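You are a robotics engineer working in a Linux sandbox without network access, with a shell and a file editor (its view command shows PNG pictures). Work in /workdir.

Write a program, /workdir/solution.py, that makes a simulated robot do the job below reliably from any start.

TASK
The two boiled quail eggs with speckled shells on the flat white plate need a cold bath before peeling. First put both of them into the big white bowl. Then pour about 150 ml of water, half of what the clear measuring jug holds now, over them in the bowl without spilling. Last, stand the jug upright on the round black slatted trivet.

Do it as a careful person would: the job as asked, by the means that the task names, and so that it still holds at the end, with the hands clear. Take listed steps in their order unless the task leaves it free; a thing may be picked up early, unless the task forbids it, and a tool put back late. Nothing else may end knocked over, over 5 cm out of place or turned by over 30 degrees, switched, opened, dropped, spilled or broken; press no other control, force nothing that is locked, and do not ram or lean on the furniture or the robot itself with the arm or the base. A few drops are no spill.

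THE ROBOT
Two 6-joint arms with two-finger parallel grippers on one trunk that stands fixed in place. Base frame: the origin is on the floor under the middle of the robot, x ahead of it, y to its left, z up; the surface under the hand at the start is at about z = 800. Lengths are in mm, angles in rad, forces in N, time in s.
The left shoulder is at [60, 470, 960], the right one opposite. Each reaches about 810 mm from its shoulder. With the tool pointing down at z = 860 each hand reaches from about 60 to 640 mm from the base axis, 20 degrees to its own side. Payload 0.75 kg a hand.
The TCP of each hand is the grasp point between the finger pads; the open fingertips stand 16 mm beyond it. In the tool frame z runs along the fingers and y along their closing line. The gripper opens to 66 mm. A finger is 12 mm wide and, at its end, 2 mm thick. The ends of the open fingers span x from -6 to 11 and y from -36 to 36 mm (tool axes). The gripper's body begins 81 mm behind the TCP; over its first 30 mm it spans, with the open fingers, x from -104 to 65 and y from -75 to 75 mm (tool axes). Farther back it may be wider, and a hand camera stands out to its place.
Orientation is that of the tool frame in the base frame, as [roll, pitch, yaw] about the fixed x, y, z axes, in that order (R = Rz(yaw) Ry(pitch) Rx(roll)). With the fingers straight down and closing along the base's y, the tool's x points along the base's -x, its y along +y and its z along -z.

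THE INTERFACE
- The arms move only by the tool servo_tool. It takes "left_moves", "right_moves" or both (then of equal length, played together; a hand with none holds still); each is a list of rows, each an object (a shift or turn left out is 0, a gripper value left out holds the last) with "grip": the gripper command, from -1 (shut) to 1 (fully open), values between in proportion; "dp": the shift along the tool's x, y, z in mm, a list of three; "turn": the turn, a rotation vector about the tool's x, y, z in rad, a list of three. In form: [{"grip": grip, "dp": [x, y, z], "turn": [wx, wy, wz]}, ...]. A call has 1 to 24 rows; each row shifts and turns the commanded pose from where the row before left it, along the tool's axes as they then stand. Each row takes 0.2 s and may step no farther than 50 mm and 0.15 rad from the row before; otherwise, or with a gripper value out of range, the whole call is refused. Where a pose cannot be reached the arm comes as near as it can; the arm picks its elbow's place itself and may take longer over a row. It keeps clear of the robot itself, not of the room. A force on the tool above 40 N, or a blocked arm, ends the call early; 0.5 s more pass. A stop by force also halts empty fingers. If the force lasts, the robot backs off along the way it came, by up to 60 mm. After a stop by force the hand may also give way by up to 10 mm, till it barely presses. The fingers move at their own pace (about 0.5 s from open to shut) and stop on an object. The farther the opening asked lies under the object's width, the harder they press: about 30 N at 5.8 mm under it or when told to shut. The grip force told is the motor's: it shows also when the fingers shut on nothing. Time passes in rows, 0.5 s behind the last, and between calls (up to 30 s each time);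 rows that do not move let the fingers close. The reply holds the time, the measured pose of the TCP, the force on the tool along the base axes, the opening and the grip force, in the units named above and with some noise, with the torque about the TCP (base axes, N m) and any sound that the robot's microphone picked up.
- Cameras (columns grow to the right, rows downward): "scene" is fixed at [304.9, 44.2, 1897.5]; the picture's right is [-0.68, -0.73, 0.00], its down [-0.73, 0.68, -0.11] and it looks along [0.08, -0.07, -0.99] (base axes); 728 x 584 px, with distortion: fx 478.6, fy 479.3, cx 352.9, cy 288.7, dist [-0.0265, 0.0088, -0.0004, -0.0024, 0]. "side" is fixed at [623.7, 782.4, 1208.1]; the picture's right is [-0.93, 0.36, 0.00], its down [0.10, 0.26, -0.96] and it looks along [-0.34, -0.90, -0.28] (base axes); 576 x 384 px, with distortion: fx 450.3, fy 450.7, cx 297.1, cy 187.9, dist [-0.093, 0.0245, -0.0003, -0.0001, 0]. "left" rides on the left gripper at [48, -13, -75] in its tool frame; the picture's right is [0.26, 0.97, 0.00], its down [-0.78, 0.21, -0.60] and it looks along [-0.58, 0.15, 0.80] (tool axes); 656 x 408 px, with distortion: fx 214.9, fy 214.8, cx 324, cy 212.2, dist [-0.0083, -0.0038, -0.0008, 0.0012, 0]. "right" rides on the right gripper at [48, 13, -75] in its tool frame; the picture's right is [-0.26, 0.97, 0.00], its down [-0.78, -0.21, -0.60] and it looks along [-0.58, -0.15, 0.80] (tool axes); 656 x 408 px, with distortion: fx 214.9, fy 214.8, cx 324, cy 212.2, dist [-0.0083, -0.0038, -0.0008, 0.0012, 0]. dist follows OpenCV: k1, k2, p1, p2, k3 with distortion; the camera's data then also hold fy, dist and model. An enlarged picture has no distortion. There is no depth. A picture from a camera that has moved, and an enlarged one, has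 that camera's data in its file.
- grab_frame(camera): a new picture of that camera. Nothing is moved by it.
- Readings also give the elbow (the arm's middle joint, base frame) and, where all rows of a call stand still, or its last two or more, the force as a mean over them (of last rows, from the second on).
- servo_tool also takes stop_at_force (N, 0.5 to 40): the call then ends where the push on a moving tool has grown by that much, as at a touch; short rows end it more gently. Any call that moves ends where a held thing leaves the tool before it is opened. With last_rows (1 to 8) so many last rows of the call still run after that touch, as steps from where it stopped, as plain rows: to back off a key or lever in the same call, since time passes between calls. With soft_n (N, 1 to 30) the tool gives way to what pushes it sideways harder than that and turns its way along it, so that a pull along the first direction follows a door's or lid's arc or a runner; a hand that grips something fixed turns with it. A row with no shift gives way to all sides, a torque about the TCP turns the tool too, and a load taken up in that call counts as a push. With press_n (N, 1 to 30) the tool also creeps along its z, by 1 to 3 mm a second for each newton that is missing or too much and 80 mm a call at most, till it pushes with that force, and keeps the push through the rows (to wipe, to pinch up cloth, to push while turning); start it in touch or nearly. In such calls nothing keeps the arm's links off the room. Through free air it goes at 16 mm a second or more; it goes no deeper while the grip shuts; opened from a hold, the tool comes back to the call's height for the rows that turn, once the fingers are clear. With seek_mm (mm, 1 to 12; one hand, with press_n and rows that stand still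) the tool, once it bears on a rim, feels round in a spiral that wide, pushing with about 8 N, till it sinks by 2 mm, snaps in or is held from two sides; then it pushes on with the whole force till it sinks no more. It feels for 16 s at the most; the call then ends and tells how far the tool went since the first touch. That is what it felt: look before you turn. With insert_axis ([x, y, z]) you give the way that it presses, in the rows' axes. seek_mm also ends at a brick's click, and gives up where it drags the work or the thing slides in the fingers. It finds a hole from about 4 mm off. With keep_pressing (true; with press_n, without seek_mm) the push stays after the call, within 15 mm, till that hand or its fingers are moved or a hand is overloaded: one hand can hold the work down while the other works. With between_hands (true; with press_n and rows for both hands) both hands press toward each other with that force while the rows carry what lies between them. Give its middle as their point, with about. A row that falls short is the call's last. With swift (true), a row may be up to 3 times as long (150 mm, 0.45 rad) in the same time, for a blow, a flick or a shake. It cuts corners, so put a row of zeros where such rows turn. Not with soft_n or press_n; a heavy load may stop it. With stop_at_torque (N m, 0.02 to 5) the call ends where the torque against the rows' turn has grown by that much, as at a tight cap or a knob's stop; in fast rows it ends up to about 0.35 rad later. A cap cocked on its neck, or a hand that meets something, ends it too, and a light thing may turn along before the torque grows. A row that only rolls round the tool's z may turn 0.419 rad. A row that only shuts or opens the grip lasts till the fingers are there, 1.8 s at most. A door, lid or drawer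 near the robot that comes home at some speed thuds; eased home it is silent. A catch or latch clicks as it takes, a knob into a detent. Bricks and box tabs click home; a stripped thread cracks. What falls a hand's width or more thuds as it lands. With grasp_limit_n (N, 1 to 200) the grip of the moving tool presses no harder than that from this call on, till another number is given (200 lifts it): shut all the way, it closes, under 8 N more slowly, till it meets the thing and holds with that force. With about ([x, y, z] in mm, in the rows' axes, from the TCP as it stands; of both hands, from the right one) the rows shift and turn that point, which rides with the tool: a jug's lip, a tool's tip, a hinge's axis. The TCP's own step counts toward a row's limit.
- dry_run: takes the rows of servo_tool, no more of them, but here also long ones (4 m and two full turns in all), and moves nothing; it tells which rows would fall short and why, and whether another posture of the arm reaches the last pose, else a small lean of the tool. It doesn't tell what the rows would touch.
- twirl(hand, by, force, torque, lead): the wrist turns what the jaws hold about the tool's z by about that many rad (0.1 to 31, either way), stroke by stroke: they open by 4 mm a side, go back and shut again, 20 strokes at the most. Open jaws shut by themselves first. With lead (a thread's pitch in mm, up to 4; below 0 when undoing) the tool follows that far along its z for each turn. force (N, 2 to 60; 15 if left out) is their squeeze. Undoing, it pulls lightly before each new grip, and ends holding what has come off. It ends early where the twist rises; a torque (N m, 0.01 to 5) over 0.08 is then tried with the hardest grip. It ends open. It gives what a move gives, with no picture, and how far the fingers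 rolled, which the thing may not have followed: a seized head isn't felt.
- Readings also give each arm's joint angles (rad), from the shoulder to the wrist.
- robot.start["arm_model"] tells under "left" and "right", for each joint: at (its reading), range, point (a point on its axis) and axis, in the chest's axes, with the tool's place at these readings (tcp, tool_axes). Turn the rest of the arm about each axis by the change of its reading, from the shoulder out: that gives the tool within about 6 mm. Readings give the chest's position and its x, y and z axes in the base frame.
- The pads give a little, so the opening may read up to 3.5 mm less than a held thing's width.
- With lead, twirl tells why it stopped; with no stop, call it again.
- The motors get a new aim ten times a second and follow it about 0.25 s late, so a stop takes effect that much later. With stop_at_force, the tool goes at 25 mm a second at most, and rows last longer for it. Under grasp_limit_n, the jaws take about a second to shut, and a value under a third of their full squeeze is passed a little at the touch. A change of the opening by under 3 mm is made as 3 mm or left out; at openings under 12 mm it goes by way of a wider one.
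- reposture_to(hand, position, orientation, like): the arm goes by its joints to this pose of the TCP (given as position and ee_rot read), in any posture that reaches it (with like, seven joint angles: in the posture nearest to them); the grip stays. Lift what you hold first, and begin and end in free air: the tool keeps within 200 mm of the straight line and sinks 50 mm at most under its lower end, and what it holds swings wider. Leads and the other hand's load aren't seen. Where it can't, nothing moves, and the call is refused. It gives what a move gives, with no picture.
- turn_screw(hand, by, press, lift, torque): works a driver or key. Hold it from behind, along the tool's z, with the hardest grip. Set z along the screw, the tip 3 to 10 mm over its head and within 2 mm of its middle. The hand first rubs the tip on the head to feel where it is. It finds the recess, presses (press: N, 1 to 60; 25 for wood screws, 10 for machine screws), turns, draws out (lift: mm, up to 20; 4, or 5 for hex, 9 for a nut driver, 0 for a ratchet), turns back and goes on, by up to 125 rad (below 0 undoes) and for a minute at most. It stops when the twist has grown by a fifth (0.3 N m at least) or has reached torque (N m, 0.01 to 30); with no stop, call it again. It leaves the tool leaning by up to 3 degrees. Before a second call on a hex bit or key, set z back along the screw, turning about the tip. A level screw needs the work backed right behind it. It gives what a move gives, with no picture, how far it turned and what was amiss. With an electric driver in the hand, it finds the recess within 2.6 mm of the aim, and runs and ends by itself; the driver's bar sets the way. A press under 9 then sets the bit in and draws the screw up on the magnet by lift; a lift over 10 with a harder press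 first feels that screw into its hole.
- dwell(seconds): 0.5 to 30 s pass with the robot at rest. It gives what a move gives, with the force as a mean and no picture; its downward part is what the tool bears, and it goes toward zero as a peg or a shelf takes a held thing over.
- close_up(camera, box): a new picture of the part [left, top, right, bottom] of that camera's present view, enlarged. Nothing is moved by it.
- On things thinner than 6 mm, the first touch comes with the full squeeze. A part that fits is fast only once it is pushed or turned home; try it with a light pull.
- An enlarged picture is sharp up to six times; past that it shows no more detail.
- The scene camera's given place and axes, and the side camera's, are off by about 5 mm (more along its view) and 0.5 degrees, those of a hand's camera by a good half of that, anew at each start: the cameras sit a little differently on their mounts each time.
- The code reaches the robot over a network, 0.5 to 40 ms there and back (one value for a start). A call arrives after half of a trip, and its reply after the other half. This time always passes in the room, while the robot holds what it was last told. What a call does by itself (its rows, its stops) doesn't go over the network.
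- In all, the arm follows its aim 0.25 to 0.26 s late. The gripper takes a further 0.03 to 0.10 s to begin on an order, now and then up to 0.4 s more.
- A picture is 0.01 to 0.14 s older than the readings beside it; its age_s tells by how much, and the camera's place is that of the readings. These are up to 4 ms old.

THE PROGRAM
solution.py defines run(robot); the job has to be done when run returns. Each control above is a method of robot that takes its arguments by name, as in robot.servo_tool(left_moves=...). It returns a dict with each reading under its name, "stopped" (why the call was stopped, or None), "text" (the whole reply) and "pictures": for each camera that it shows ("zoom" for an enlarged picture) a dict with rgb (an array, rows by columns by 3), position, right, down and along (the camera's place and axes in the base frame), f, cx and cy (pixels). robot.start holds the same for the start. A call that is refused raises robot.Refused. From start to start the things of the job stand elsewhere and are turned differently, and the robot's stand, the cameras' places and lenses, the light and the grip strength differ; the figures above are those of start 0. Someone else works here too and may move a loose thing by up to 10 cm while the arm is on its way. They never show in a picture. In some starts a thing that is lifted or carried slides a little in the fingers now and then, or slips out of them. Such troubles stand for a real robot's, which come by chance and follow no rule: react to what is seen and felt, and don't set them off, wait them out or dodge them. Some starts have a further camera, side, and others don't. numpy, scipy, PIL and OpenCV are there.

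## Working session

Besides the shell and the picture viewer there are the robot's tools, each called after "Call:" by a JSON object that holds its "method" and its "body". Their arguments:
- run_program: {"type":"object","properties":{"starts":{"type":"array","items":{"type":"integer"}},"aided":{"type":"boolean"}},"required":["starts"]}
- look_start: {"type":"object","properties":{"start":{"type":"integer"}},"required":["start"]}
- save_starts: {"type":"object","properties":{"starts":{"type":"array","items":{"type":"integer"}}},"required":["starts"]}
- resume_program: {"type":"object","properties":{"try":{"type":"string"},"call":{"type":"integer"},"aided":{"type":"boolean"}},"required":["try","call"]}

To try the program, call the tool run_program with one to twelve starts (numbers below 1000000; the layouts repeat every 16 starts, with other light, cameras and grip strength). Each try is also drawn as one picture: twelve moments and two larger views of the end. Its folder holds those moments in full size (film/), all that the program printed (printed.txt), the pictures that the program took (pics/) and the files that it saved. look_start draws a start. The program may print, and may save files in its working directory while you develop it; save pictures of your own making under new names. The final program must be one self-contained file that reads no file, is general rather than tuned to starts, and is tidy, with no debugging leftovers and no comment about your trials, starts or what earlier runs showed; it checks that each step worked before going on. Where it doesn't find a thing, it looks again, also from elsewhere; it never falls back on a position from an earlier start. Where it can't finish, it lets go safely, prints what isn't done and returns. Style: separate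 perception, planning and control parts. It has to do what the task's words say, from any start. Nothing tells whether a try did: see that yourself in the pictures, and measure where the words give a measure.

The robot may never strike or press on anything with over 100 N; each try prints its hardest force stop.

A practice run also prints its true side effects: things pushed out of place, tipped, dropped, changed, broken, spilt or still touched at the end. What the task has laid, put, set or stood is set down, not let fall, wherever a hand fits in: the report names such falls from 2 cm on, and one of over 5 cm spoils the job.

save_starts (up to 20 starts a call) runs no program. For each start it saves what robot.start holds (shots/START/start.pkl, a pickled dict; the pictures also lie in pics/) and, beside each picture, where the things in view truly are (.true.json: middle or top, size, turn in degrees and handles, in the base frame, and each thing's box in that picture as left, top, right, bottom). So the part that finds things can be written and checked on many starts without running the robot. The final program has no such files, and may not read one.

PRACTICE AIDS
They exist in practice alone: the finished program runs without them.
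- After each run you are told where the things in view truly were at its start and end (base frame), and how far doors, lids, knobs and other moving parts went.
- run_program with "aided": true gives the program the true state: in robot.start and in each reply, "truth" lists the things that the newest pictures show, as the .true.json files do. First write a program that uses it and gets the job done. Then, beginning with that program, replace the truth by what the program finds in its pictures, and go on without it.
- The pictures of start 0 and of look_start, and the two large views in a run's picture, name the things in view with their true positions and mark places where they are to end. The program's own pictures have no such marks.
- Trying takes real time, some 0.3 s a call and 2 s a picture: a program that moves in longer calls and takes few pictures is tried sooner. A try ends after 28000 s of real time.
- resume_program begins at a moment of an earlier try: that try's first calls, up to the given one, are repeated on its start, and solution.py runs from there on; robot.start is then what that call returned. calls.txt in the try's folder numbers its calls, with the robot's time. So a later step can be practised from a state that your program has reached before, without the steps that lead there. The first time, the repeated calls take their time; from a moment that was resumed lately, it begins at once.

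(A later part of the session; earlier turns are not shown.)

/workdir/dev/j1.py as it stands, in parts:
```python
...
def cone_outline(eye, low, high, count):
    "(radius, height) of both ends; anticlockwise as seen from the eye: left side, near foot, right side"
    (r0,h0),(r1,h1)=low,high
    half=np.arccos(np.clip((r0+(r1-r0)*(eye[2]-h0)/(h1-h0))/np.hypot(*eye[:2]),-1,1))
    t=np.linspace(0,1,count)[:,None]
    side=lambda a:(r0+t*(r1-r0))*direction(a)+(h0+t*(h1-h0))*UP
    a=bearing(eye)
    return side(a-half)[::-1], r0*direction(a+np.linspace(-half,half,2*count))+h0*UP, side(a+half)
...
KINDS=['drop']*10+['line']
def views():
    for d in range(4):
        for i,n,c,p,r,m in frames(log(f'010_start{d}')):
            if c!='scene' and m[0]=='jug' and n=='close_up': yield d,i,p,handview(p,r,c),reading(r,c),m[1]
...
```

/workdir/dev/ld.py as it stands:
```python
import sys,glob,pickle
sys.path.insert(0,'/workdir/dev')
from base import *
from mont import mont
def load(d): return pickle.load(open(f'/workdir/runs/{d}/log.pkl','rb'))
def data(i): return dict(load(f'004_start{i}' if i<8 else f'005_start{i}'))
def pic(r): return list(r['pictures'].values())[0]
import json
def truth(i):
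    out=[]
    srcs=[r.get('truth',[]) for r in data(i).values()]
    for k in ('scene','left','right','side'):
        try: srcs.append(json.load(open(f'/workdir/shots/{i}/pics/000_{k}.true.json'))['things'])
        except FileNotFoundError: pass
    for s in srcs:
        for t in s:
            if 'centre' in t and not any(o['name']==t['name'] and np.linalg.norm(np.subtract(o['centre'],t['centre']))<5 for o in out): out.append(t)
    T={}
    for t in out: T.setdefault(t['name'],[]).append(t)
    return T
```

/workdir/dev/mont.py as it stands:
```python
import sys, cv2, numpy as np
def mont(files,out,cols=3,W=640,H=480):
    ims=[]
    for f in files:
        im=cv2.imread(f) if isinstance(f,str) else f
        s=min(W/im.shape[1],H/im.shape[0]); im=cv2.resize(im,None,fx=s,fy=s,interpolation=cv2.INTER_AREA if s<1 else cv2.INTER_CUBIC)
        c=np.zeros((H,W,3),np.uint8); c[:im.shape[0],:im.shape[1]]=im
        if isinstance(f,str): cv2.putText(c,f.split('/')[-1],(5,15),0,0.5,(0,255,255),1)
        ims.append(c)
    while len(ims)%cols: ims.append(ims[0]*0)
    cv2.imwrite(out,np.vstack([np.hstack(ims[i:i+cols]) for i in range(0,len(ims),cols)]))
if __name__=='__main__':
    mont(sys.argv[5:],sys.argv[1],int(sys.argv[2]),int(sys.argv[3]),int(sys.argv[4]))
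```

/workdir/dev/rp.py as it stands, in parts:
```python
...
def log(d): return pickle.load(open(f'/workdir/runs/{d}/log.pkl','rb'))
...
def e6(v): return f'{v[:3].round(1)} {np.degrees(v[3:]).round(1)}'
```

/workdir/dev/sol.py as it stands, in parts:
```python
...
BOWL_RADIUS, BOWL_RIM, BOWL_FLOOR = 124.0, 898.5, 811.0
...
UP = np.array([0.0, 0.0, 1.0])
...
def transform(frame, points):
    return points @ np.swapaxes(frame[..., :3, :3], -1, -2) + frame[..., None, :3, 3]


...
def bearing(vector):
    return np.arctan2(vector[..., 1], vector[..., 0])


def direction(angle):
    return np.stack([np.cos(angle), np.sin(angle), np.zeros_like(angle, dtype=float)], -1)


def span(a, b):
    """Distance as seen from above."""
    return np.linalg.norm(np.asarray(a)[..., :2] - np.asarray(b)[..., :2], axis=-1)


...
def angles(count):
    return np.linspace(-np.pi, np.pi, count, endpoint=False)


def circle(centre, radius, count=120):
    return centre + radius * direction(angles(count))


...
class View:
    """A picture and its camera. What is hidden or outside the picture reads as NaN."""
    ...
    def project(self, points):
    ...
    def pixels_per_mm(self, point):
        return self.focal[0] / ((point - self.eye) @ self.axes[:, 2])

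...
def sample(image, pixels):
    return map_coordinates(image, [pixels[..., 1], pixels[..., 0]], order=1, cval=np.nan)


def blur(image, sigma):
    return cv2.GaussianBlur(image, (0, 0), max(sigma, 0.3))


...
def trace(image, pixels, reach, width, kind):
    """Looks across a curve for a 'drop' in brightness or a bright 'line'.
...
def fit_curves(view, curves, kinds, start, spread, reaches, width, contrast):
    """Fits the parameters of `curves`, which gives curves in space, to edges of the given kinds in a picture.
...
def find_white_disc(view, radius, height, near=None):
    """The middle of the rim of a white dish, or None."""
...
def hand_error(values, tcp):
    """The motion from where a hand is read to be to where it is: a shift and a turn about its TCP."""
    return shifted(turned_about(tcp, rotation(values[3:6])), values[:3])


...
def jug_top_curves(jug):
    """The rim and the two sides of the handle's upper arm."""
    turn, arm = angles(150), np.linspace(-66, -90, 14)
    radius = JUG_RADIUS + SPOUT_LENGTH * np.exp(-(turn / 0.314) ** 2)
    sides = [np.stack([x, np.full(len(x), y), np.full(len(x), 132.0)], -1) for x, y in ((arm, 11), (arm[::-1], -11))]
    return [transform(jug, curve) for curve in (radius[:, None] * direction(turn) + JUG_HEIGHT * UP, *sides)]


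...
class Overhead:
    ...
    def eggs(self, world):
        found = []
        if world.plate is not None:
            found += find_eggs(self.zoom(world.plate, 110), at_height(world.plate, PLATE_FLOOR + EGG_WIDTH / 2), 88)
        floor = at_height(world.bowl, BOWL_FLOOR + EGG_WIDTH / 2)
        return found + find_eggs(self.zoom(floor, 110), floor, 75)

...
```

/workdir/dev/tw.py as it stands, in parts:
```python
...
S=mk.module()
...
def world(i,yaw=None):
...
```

View /workdir/dev/m.png

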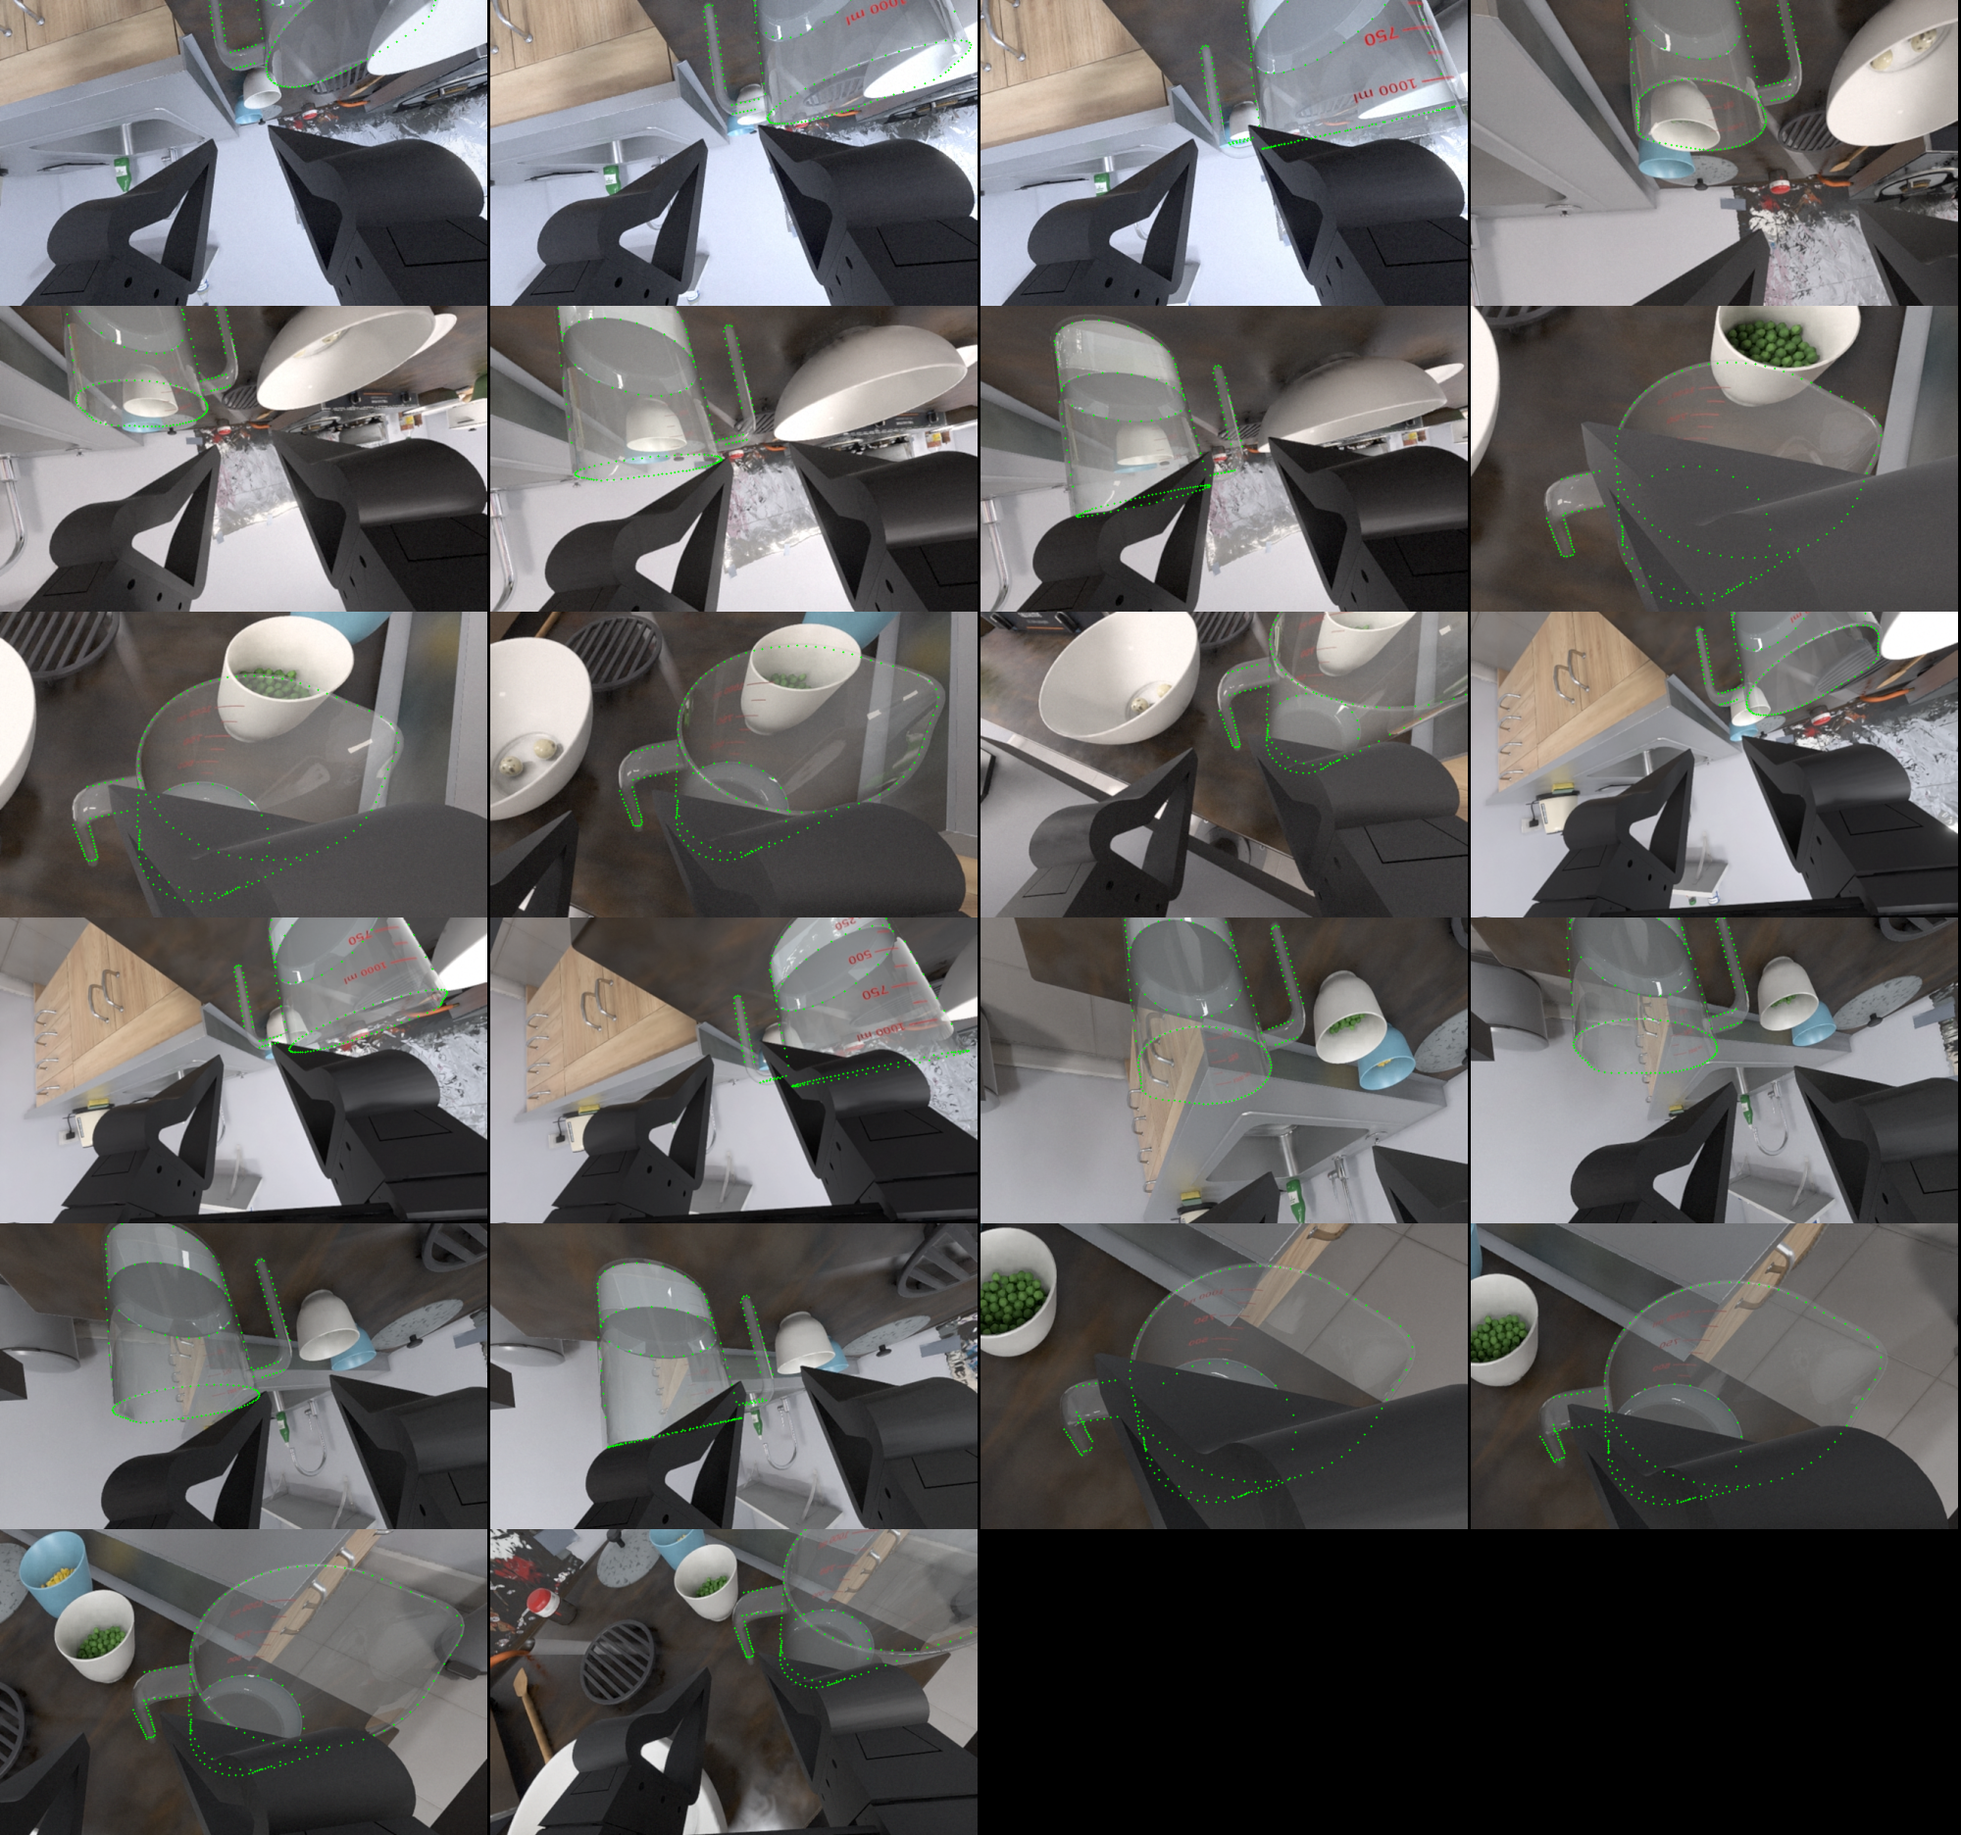

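```bash
cd /workdir/dev; cat > j3.py <<'EOF'
from j1 import *
from scipy.sparse import lil_matrix
G=dict(barr=95.5,bars=0.05,bare=30,barw=11,bart=5,wb=48,wh=5,ws=.06,ob=50,ot=58,armh=132,armw=11)
keys=list(G); SP=np.array([3,.03,4,2,1,2,2,.02,3,3,4,2])
def model(eye,g):
    wl,wf,wr=cone_outline(eye,(g['wb'],g['wh']),(g['wb']+g['ws']*(g['level']-g['wh']),g['level']),14)
    o=lambda h:(g['ob']+(g['ot']-g['ob'])*h/144,h)
    ol,of,orr=cone_outline(eye,o(55),o(125),16)
    st=np.array([g['bart'],g['barw'],1]); mid=np.array([-g['barr'],0,0])
    bl,bf,br=cone_outline((eye-mid)/st,(1,g['bare']+8),(1,110),24)
    sl=lambda p:p+np.outer(p[:,2]-88,[-g['bars'],0,0])
    a=bearing(eye); rs=g['wb']+g['ws']*(g['level']-g['wh'])
    surf=rs*direction(a+np.linspace(1.2,-1.2,28))+g['level']*UP
    far=rs*direction(a+np.pi+np.linspace(-1.4,1.4,24))+g['level']*UP
    e=direction(bearing(eye-mid)+np.pi/2)
    t=np.linspace(-1,1,7)[:,None]
    end=sl(mid+np.sin(t)*e*4+(g['bare']+4-4*np.cos(t))*UP)
    top=jug_top_curves(np.eye(4))
    arm=np.linspace(-66,-86,12)
    sides=[np.stack([x,np.full(12,y),np.full(12,g['armh'])],-1) for x,y in((arm,g['armw']),(arm[::-1],-g['armw']))]
    return [sl(bl*st+mid),sl(br*st+mid),end,wl,wf,wr,surf,far,ol,orr,top[0],*sides]
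K=KINDS+['drop','drop']
E0={0:[13.2,2.5,-3.3,-.9,-1.1,3.9],1:[-8,5.5,0,-1.2,-1.5,.8],2:[-20,-2,-8,1.6,2.3,0],3:[0,14,-1,.3,-1.8,-1.8]}
V=[x for x in views() if not(x[5]['flip'] and x[5]['name']=='far')]
x=np.r_[list(G.values()),[44]*4,np.concatenate([np.array(E0[d])*[1,1,1,.01745,.01745,.01745]+([0,-3,6,0,0,.03] if d==3 and m['flip'] else 0) for d,i,p,v,rd,m in V])]
n0=len(G)
def curves(x,k):
    d,i,p,v,rd,m=V[k]; J=np.linalg.inv(hand_error(x[n0+4+6*k:][:6],rd[:3,3]))@m['world']['jug']
    g=dict(zip(keys,x)); g['level']=x[n0+d]
    return [transform(J,c) for c in model(transform(np.linalg.inv(J),v.eye)[0],g)]
x0=x.copy(); sp=np.r_[SP,[5]*4,np.tile([4,4,4,.02,.02,.02],len(V))]
for reach in (5,4,3,2,2):
    T=[]
    for k,(d,i,p,v,rd,m) in enumerate(V):
        cs=curves(x,k); s=v.pixels_per_mm(cs[0].mean(0))
        tr=[trace(v.tone,v.project(c),reach*s,max(.8*s,.8),kk) for c,kk in zip(cs,K)]
        f,n,st=(np.concatenate(q) for q in zip(*tr)); T.append((f,n,st>.04,max(reach*s/6,.5),np.isfinite(st)))
    def miss(x,k): f,n,g,sl,_=T[k]; return g*np.nan_to_num(((V[k][3].project(np.vstack(curves(x,k)))-f)*n).sum(1))/sl
    def res(x):
        m=np.concatenate([miss(x,k) for k in range(len(V))]); return np.r_[np.sign(m)*np.sqrt(np.log1p(m*m)),(x-x0)/sp]
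    N=len(T[0][0]); A=lil_matrix((N*len(V)+len(x),len(x)))
    for k in range(len(V)): A[k*N:(k+1)*N,:n0+4]=1; A[k*N:(k+1)*N,n0+4+6*k:n0+10+6*k]=1
    for j in range(len(x)): A[N*len(V)+j,j]=1
    x=least_squares(res,x,x_scale=sp,jac_sparsity=A,max_nfev=15).x
    print(dict(zip(keys,x.round(3).tolist())),x[n0:n0+4])
ends=np.cumsum([len(c) for c in curves(x,0)])[:-1]
for k,(d,i,p,v,rd,m) in enumerate(V):
    h=np.split(T[k][2]&(abs(miss(x,k))<2),ends); s=np.split(T[k][4],ends)
    print(d,i,m['name'],m['flip'],e6(x[n0+4+6*k:][:6]),' '.join('-' if b.sum()<4 else str(min(9,int(10*a.sum()/b.sum()))) for a,b in zip(h,s)))
EOF
time python j3.py
```

```text
{'barr': 95.184, 'bars': 0.045, 'bare': 29.464, 'barw': 13.164, 'bart': 4.312, 'wb': 47.68, 'wh': 4.449, 'ws': 0.069, 'ob': 45.96, 'ot': 55.954, 'armh': 133.574, 'armw': 12.973} [45.6  44.19 43.22 43.65]
{'barr': 94.737, 'bars': 0.047, 'bare': 29.543, 'barw': 14.297, 'bart': 4.237, 'wb': 47.379, 'wh': 5.148, 'ws': 0.071, 'ob': 45.693, 'ot': 55.125, 'armh': 134.074, 'armw': 13.32} [45.73 44.8  43.86 44.09]
{'barr': 94.581, 'bars': 0.049, 'bare': 29.906, 'barw': 14.718, 'bart': 4.19, 'wb': 47.346, 'wh': 5.544, 'ws': 0.067, 'ob': 45.578, 'ot': 54.558, 'armh': 133.938, 'armw': 13.447} [46.17 45.01 44.22 44.21]
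{'barr': 94.581, 'bars': 0.05, 'bare': 29.859, 'barw': 15.283, 'bart': 4.116, 'wb': 47.33, 'wh': 5.406, 'ws': 0.066, 'ob': 45.268, 'ot': 54.718, 'armh': 134.083, 'armw': 13.51} [46.3  44.74 44.15 44.13]
{'barr': 94.587, 'bars': 0.049, 'bare': 29.968, 'barw': 15.13, 'bart': 4.103, 'wb': 47.365, 'wh': 5.306, 'ws': 0.065, 'ob': 45.314, 'ot': 54.696, 'armh': 134.202, 'armw': 13.549} [46.52 44.58 44.04 44.09]
0 70 high False [15.3  3.1 -6.1] [-0.6 -1.6  3.6] 9 8 - - - - - 6 - 4 7 8 8
0 75 mid False [16.7  3.7 -5. ] [-1.4 -1.4  4.7] 9 5 6 - - 3 5 2 - 5 6 5 1
0 79 ready False [14.9  5.1 -2.5] [-0.5 -0.4  1.4] 6 6 9 - - 7 0 7 4 3 2 0 0
1 67 far False [-7.7  7.  -1.6] [-1.2 -1.4 -0.1] 6 9 - 8 - - - 2 5 3 6 1 7
1 72 high False [-4.2  6.3 -3.3] [-1.3 -1.9  0.6] 9 8 - 9 - - - 2 4 8 5 3 6
1 77 mid False [-2.6  7.  -1.9] [-1.2 -0.8  0.4] 8 7 9 8 9 9 8 3 4 5 1 0 1
1 81 ready False [-3.2  7.3 -2. ] [-1.4 -1.2  0.4] 7 6 8 9 9 9 6 2 3 7 - 2 0
1 93 high True [-2.8  7.9 -2.9] [-1.8 -1.6 -0.4] 9 5 0 - - - - - - - 7 9 -
1 98 mid True [-4.2  6.3 -1. ] [-1.7 -1.2  0.4] 9 6 0 - - - - 7 3 - 7 7 1
1 102 ready True [-6.   4.6 -0.5] [-1.7 -1.5  1.1] 9 7 0 - - - - 5 3 0 6 7 8
2 61 high False [-17.6  -1.1 -11.2] [1.7 2.  0.5] 9 6 9 - - 4 8 6 - 7 6 6 5
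2 66 mid False [-16.9  -2.6  -9.7] [ 1.6  2.5 -0. ] 7 9 8 - 6 4 8 2 0 7 8 - -
2 71 ready False [-18.6  -3.5 -10.5] [ 1.9  0.9 -0.7] 5 9 9 9 9 9 8 7 1 4 - - -
3 66 far False [ 1.1 14.4 -3. ] [ 0.2 -2.  -2. ] 6 6 7 7 8 9 9 0 3 1 7 6 8
3 71 high False [-1.7 13.  -3.5] [-0.1 -1.9 -0.7] 4 5 - 6 - 0 6 2 5 1 6 7 4
3 76 mid False [ 3.6  9.2 -0.7] [ 1.  -1.7 -3.1] 5 2 4 4 5 8 8 3 5 4 8 2 3
3 80 ready False [ 2.4 13.5 -1.8] [-0.9 -1.9 -2.7] 0 9 8 9 9 8 7 6 5 3 - 6 0
3 94 high True [1.  9.6 5.2] [ 0.4 -1.5  0.2] 5 4 0 - - - - - - - 6 0 -
3 98 mid True [5.6 8.1 8.4] [ 1.4 -0.6 -1.3] 5 3 0 - - - - 9 1 - 7 8 -
3 102 ready True [ 1.8 10.2  6.7] [ 0.3 -3.3 -0.2] 7 4 - - - - - 7 2 - 8 7 2
real	0m22.221s
user	0m22.279s
sys	0m0.112s
```

```bash
cd /workdir/dev; cat water0.py; ls ../runs/008_start15 ../runs/008_start15/pics | head -80; cat ../runs/008_start15/printed.txt | head -60; python -c "
from tw import *
for i in range(16):
    w,e=world(i); print(i,[round(float(S.span(g.centre,w.plate))) for g in w.eggs], round(float(S.span(w.eggs[0].centre,w.eggs[1].centre))) if len(w.eggs)>1 else '',end=' | ')
"
```

```text
from ld import *
from scipy.ndimage import map_coordinates, gaussian_filter1d
from scipy.optimize import least_squares
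res=pickle.load(open('/workdir/dev/rim0.pkl','rb'))
ims=[]
for i in range(16):
    d=data(i); cam=Cam(pic(d['measuring jug'])); c,y,sc=res[i]
    g=np.log(cam.rgb.astype(np.float32)[...,1:].mean(2)+10)
    a=np.linspace(-np.pi,np.pi,180,endpoint=False)
    def pts(r,h,off=0):
        rr=r+np.atleast_1d(off)[None,:]+0*a[:,None]
        return np.stack([c[0]+sc*rr*np.cos(a)[:,None],c[1]+sc*rr*np.sin(a)[:,None],944+sc*(h-144)+0*rr],-1)
    def prof(r,h,off):
        uv=cam.project(pts(r,h,off)); return map_coordinates(g,[uv[...,1],uv[...,0]],order=1,mode='nearest')
    rimplane=lambda P: np.hypot(*(cam.on_plane(cam.project(P),944)[...,:2]-c).reshape(-1,2).T)
    best=(-9,)
    for h in np.arange(25,70,1):
        for r in np.arange(47,54,.5):
            p=prof(r,h,np.array([-.8,.8])); s=np.clip(p[:,0]-p[:,1],-.05,.2).mean()
            if s>best[0]: best=(s,r,h)
    r,h=best[1:]
    for it in range(2):
        off=np.arange(-2,2.01,.05); p=prof(r,h,off); q=-gaussian_filter1d(p,6,axis=1,order=1,mode='nearest'); k=q.argmax(1)
        ok=rimplane(pts(r,h))<56
        P=pts(r,h,off)[np.arange(180),k][ok]; uv=cam.project(P)
        def f(x):
            Q=cam.on_plane(uv,944+sc*(x[1]-144)); return np.hypot(*(Q[:,:2]-c).T)/sc-x[0]
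        r,h=least_squares(f,[r,h],loss='cauchy',f_scale=.15).x
    print(i,round(best[0],3),round(r,2),round(h,2),ok.sum(),np.median(abs(f([r,h]))).round(2),'view',np.degrees(np.arctan2(np.hypot(*(cam.pos[:2]-c)),cam.pos[2]-900)).round(1))
../runs/008_start15:
calls.txt
film
film.png
log.pkl
pics
printed.txt
solution.py

../runs/008_start15/pics:
024_scene.json
024_scene.png
025_side.json
025_side.png
033_zoom.json
033_zoom.png
034_right.json
034_right.png
035_zoom.json
035_zoom.png
041_zoom.json
041_zoom.png
042_right.json
042_right.png
043_zoom.json
043_zoom.png
047_zoom.json
047_zoom.png
048_right.json
048_right.png
049_zoom.json
049_zoom.png
055_zoom.json
055_zoom.png
056_right.json
056_right.png
057_zoom.json
057_zoom.png
061_zoom.json
061_zoom.png
062_zoom.json
062_zoom.png
go 34.6 cmd [ 457.215 -229.622 1040.   ] err [-5.715 -4.878 -6.   ] [-1.1  1.   0.3] F [-12.7, -7.3, -7.8] T [-0.69, 0.13, -0.16] w 9.8 25.7 q [0.628, -0.084, 0.0, 1.951, -0.386, 0.553, 0.522] None []
    {'centre': [428.0, -157.0, 1008.0], 'yaw': -67.0, 'tilt': 8, 'foot_top_z': [923.0, 1093.0], 'handles': [[459.0, -230.0, 1027.0]]} []
go 36.3 cmd [ 445.44  -197.268 1060.052] err [-3.24  -4.432 -4.652] [-0.2  1.1  0.4] F [-10.1, -13.4, -9.2] T [0.03, -0.08, 0.15] w 9.8 26.2 q [0.845, 0.005, 0.0, 1.805, -0.794, 0.859, 0.73] None []
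go 38.0 cmd [ 441.812 -187.302 1060.097] err [-2.412 -3.898 -4.597] [-0.   1.2  0.1] F [-8.3, -14.3, -7.7] T [0.1, 0.08, 0.23] w 9.8 26.0 q [0.967, 0.115, 0.0, 1.745, -1.054, 1.089, 0.742] None []
    {'centre': [427.0, -146.0, 986.0], 'yaw': -66.0, 'tilt': 47, 'foot_top_z': [871.0, 1101.0], 'handles': [[448.0, -191.0, 1050.0]]} []
go 41.4 cmd [ 438.402 -177.934 1067.471] err [-2.002 -3.266 -4.071] [0.3 0.9 0. ] F [-4.9, -11.0, -5.5] T [0.2, 0.13, 0.23] w 9.8 26.0 q [1.018, 0.166, 0.0, 1.698, -1.136, 1.192, 0.71] None []
    {'centre': [429.0, -145.0, 989.0], 'yaw': -65.0, 'tilt': 55, 'foot_top_z': [875.0, 1104.0], 'handles': [[446.0, -181.0, 1059.0]]} []
go 46.0 cmd [ 436.306 -172.173 1071.082] err [-2.106 -3.927 -5.782] [ 0.4  1.2 -0.2] F [-7.4, -14.1, -7.3] T [0.14, 0.18, 0.2] w 9.8 26.1 q [1.04, 0.195, 0.0, 1.674, -1.168, 1.246, 0.688] None []
    {'centre': [428.0, -144.0, 989.0], 'yaw': -65.0, 'tilt': 58, 'foot_top_z': [875.0, 1103.0], 'handles': [[444.0, -177.0, 1061.0]]} []
go 50.5 cmd [ 433.961 -165.731 1075.24 ] err [-1.961 -3.469 -5.24 ] [-0.   1.3 -0.3] F [-7.8, -16.4, -7.5] T [0.13, 0.14, 0.26] w 9.7 26.1 q [1.065, 0.229, 0.0, 1.637, -1.203, 1.302, 0.649] None []
    {'centre': [427.0, -142.0, 992.0], 'yaw': -64.0, 'tilt': 62, 'foot_top_z': [879.0, 1105.0], 'handles': [[442.0, -170.0, 1067.0]]} []
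go 55.1 cmd [ 431.379 -158.639 1078.894] err [-0.879 -3.761 -4.694] [ 0.4  1.2 -0.3] F [-7.8, -17.1, -6.6] T [0.16, 0.19, 0.19] w 9.7 26.0 q [1.086, 0.257, 0.0, 1.609, -1.239, 1.347, 0.623] None []
    {'centre': [428.0, -140.0, 995.0], 'yaw': -64.0, 'tilt': 65, 'foot_top_z': [884.0, 1107.0], 'handles': [[441.0, -164.0, 1071.0]]} []
go 59.7 cmd [ 428.574 -150.931 1081.999] err [-0.874 -3.469 -1.699] [ 0.4  0.7 -0.2] F [-4.4, -10.5, -3.6] T [0.17, 0.2, 0.13] w 9.5 26.1 q [1.108, 0.288, 0.0, 1.578, -1.281, 1.396, 0.59] None []
    {'centre': [427.0, -137.0, 1000.0], 'yaw': -63.0, 'tilt': 69, 'foot_top_z': [891.0, 1109.0], 'handles': [[438.0, -156.0, 1078.0]]} []
go 64.0 cmd [ 426.331 -144.768 1084.439] err [-1.731 -3.132 -3.239] [ 0.4  0.9 -0.3] F [-6.1, -17.7, -6.1] T [0.25, 0.21, 0.26] w 9.4 26.0 q [1.127, 0.314, 0.0, 1.553, -1.306, 1.433, 0.565] None []
    {'centre': [425.0, -134.0, 1001.0], 'yaw': -62.0, 'tilt': 72, 'foot_top_z': [894.0, 1108.0], 'handles': [[435.0, -150.0, 1079.0]]} []
go 68.8 cmd [ 441.812 -187.302 1060.097] err [  0.088   3.702 -13.297] [-1.5  1.3 -0.1] F [9.2, 17.3, -2.1] T [-0.38, -0.12, -0.17] w 9.4 25.8 q [0.977, 0.157, 0.0, 1.723, -1.066, 1.105, 0.745] None []
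    {'centre': [429.0, -139.0, 978.0], 'yaw': -65.0, 'tilt': 47, 'foot_top_z': [862.0, 1093.0], 'handles': [[451.0, -184.0, 1041.0]]} []
go 72.2 cmd [ 492.834 -327.484 1025.848] err [ 1.466  0.584 -8.948] [-0.6  1.   0.5] F [11.6, 4.2, 0.3] T [-0.29, -0.18, -0.01] w 9.4 26.0 q [0.264, -0.075, 0.0, 2.004, 0.288, 0.454, -0.269] None []
    {'centre': [470.0, -249.0, 999.0], 'yaw': -67.0, 'tilt': 2, 'foot_top_z': [923.0, 1075.0], 'handles': [[501.0, -323.0, 1009.0]]} []
0 [61, 62] 101 | 1 [33, 41] 64 | 2 [34, 46] 79 | 3 [57, 54] 100 | 4 [22, 46] 64 | 5 [48, 27] 73 | 6 [56, 46, 632, 676, 659, 663] 96 | 7 [5, 58] 55 | 8 [49, 16] 51 | 9 [62, 59] 74 | 10 [53, 40, 632, 675, 660] 92 | 11 [55, 38] 79 | 12 [46, 56] 85 | 13 [60, 16] 71 | 14 [51, 25] 49 | 15 [43, 56] 63 | 
```

```bash
cd /workdir/dev; python mont.py m.png 4 500 400 ../runs/008_start15/pics/*zoom.png; python - <<'EOF'
from rp import *
L=log('008_start15')
print(type(L),len(L),[ (type(x), x[0] if isinstance(x,tuple) else None) for x in L[:5]])
EOF
```

```text
<class 'list'> 27 [(<class 'tuple'>, 'scene'), (<class 'tuple'>, 'side'), (<class 'tuple'>, 'go'), (<class 'tuple'>, 'go'), (<class 'tuple'>, 'go')]
```

View /workdir/dev/m.png

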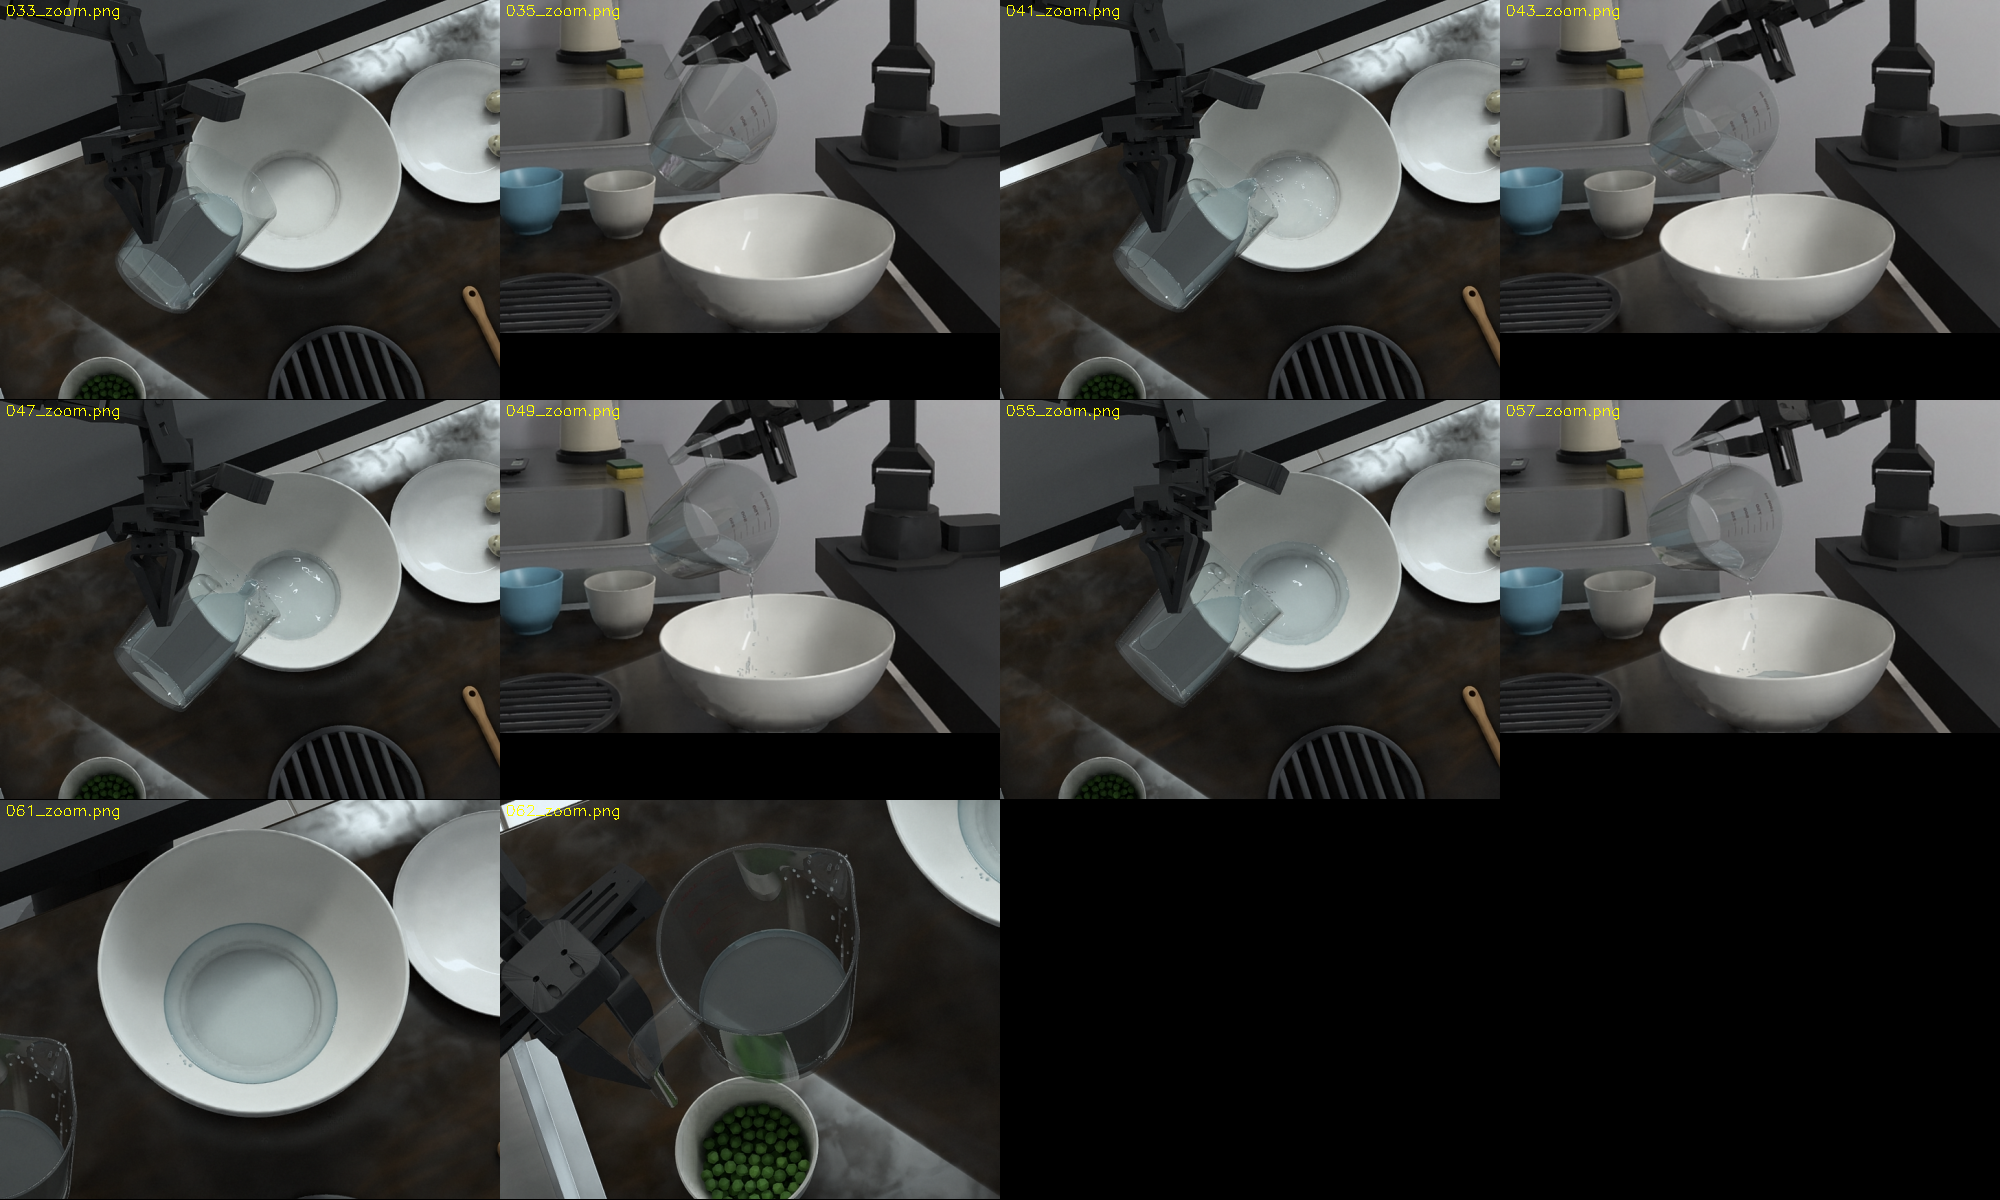

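```bash
cd /workdir/dev; cat > w1.py <<'EOF'
from rp import *
from sol import *
import json,glob
import matplotlib; matplotlib.use('Agg'); import matplotlib.pyplot as plt
from PIL import Image
def load(f):
    p=json.load(open(f[:-4]+'.json')); p['rgb']=np.array(Image.open(f).convert('RGB')); return p
fig,ax=plt.subplots(3,5,figsize=(20,10))
for k,n in enumerate((33,41,47,55,61)):
    v=View(load(f'../runs/008_start15/pics/{n:03d}_zoom.png'))
    b=find_white_disc(v,BOWL_RADIUS,BOWL_RIM,near=np.array([370,10,0.]))
    fit=fit_curves(v,lambda x:[circle(b+x,BOWL_RADIUS)],['drop'],(0,0,0),(10,10,20),(5,3,2),1,.2); m=b+fit.values; print(b,fit.values,fit.matched)
    radii=np.arange(30,110,.25); z=np.interp(radii,[0,46,73,100,121],[807.5,807.5,824,854,898])
    P=m+radii[None,:,None]*direction(angles(90))[:,None]+(z-BOWL_RIM)[None,:,None]*UP
    c=sample(blur(v.cyan,1),v.project(P)); t=sample(blur(v.tone,1),v.project(P))
    ax[0,k].imshow(c,extent=(30,110,90,0),aspect='auto',vmin=np.median(c)-.03,vmax=np.median(c)+.12); ax[1,k].imshow(t,extent=(30,110,90,0),aspect='auto',vmin=4.5)
    ax[2,k].plot(radii,np.median(c,0)); ax[2,k].plot(radii,np.median(t,0)/5-1)
plt.tight_layout(); plt.savefig('m.png',dpi=90)
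EOF
python w1.py
```

```text
Traceback (most recent call last):
  File "/workdir/dev/w1.py", line 4, in <module>
    import matplotlib; matplotlib.use('Agg'); import matplotlib.pyplot as plt
    ^^^^^^^^^^^^^^^^^
ModuleNotFoundError: No module named 'matplotlib'
```

View /workdir/dev/m.png

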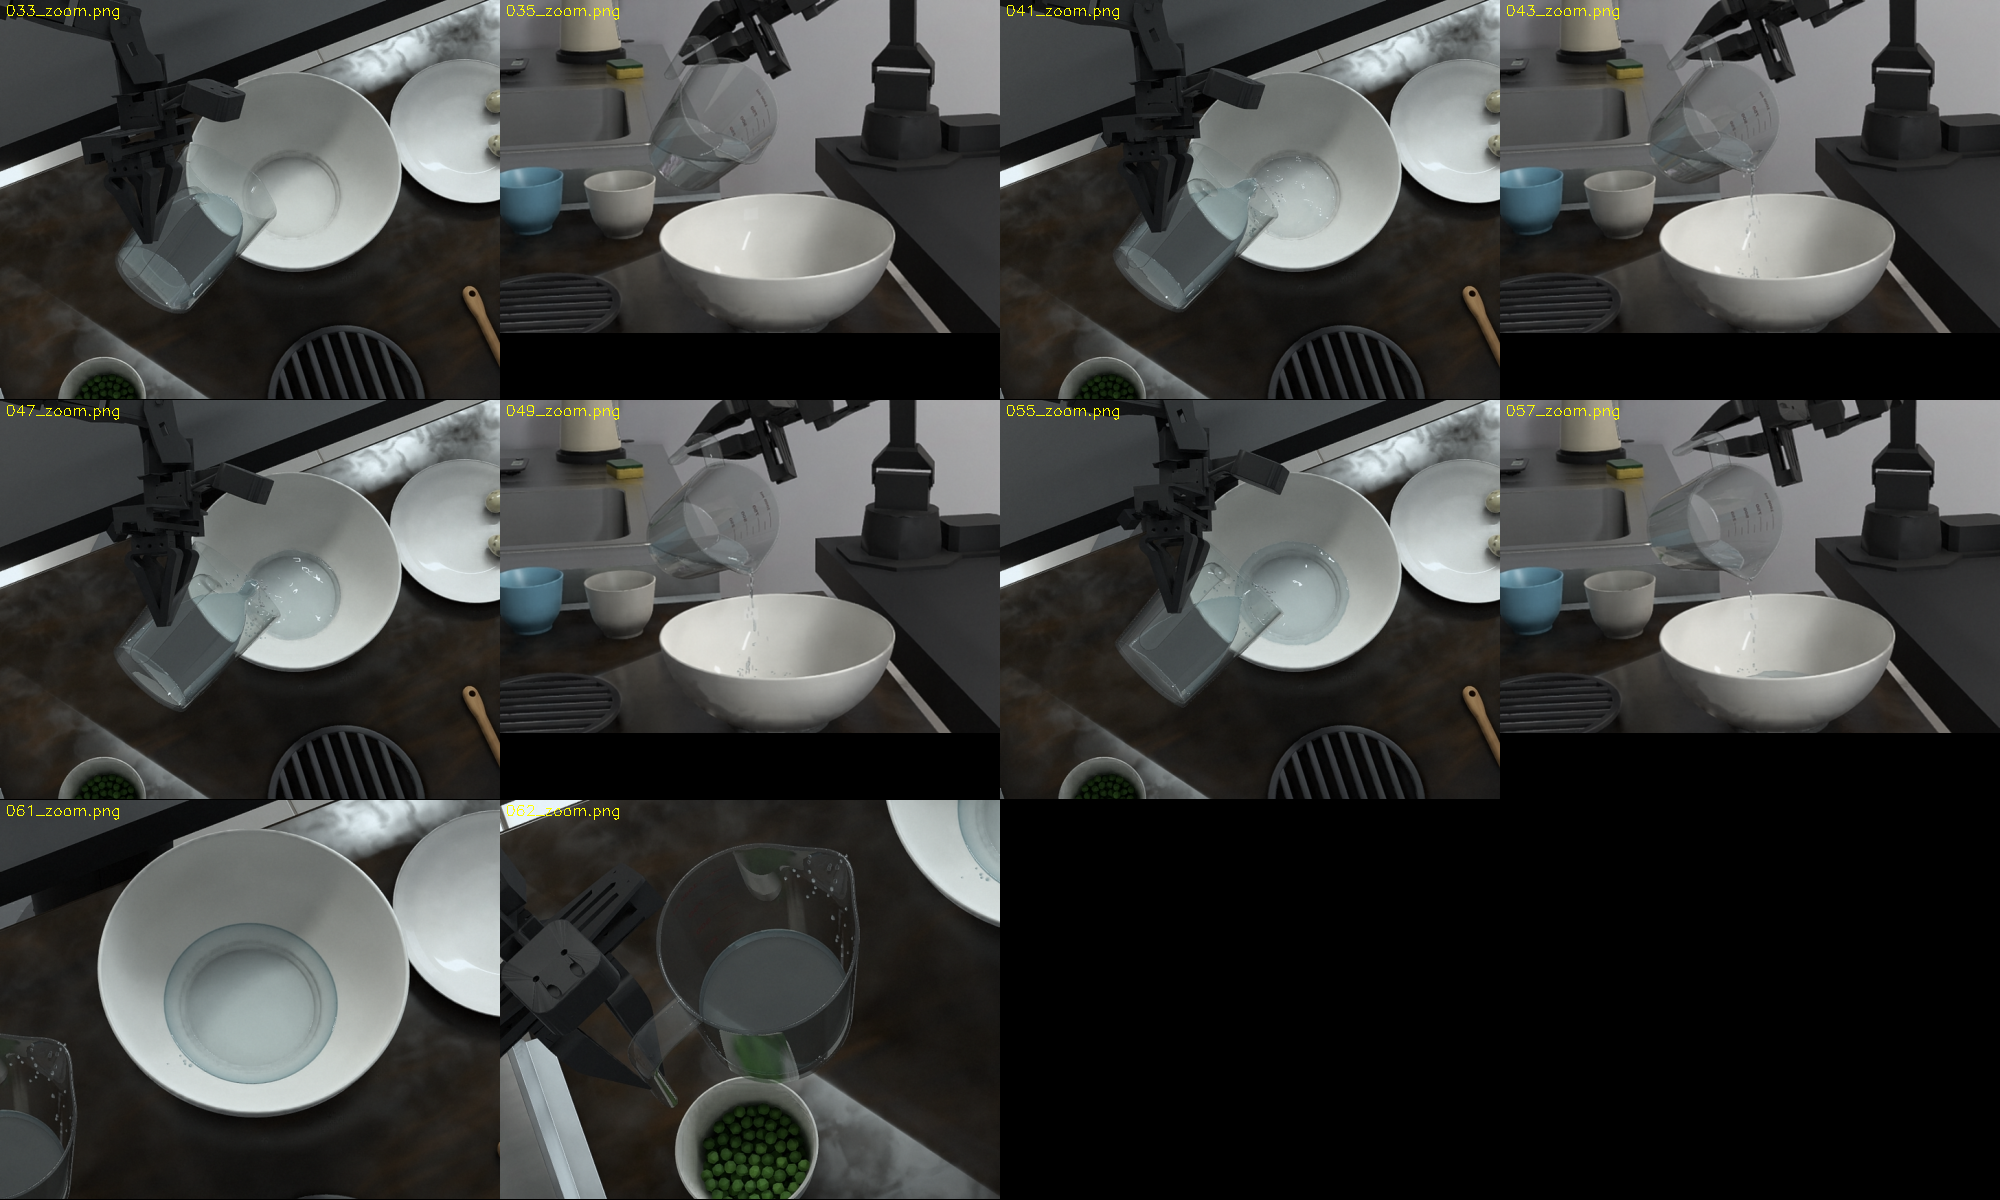

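```bash
cd /workdir/dev; cat > w1.py <<'EOF'
from rp import *
from sol import *
import json,glob
from PIL import Image
def load(f):
    p=json.load(open(f[:-4]+'.json')); p['rgb']=np.array(Image.open(f).convert('RGB')); return p
ims=[];ims2=[]
for k,n in enumerate((33,41,47,55,61)):
    v=View(load(f'../runs/008_start15/pics/{n:03d}_zoom.png'))
    b=find_white_disc(v,BOWL_RADIUS,BOWL_RIM,near=np.array([370,10,0.]))
    fit=fit_curves(v,lambda x:[circle(b+x,BOWL_RADIUS)],['drop'],(0,0,0),(10,10,20),(5,3,2),1,.2); m=b+fit.values; print(b,fit.values,fit.matched)
    radii=np.arange(30,110,.25); z=np.interp(radii,[0,46,73,100,121],[807.5,807.5,824,854,898])
    P=m+radii[None,:,None]*direction(angles(180))[:,None]+(z-BOWL_RIM)[None,:,None]*UP
    c=sample(blur(v.cyan,1),v.project(P)); t=sample(blur(v.tone,1),v.project(P))
    print((np.median(c,0)[40:240:8]*1000).round())
    ims.append(cv2.applyColorMap(np.clip((c-np.median(c)+.03)/.15*255,0,255).astype(np.uint8),cv2.COLORMAP_JET)); ims2.append(cv2.applyColorMap(np.clip((t-4.6)/.9*255,0,255).astype(np.uint8),cv2.COLORMAP_JET))
mont(ims+ims2,'m.png',5,400,230)
EOF
python w1.py
```

```text
[360.81  13.52 898.5 ] [ 8.31 -4.23 21.67] [0.48]
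[26. 26. 26. 25. 24. 25. 23. 21. 20. 18. 19. 21. 22. 23. 24. 24. 23. 22. 23. 23. 22. 22. 22. 22. 22.]
[360.91  13.61 898.5 ] [ 9.73 -5.7  25.44] [0.45]
[44. 43. 43. 43. 43. 43. 41. 33. 24. 20. 21. 22. 22. 23. 23. 23. 23. 23. 23. 22. 23. 23. 22. 21. 22.]
[361.32  14.17 898.5 ] [10.1  -6.82 27.15] [0.48]
[68. 69. 69. 68. 68. 68. 67. 65. 61. 56. 37. 25. 23. 23. 23. 22. 22. 23. 23. 23. 22. 23. 22. 21. 21.]
[360.82  14.34 898.5 ] [ 8.64 -5.41 22.77] [0.42]
[76. 75. 76. 75. 75. 75. 73. 71. 70. 69. 69. 71. 74. 74. 66. 35. 24. 23. 23. 23. 23. 22. 22. 22. 21.]
[360.63  13.93 898.5 ] [ 8.41 -4.47 21.48] [0.66]
[ 71.  72.  71.  71.  71.  70.  70.  68.  67.  66.  66.  68.  71.  77.  87. 109. 126.  31.  23.  22.  22.  21.  21.  20.  21.]
```

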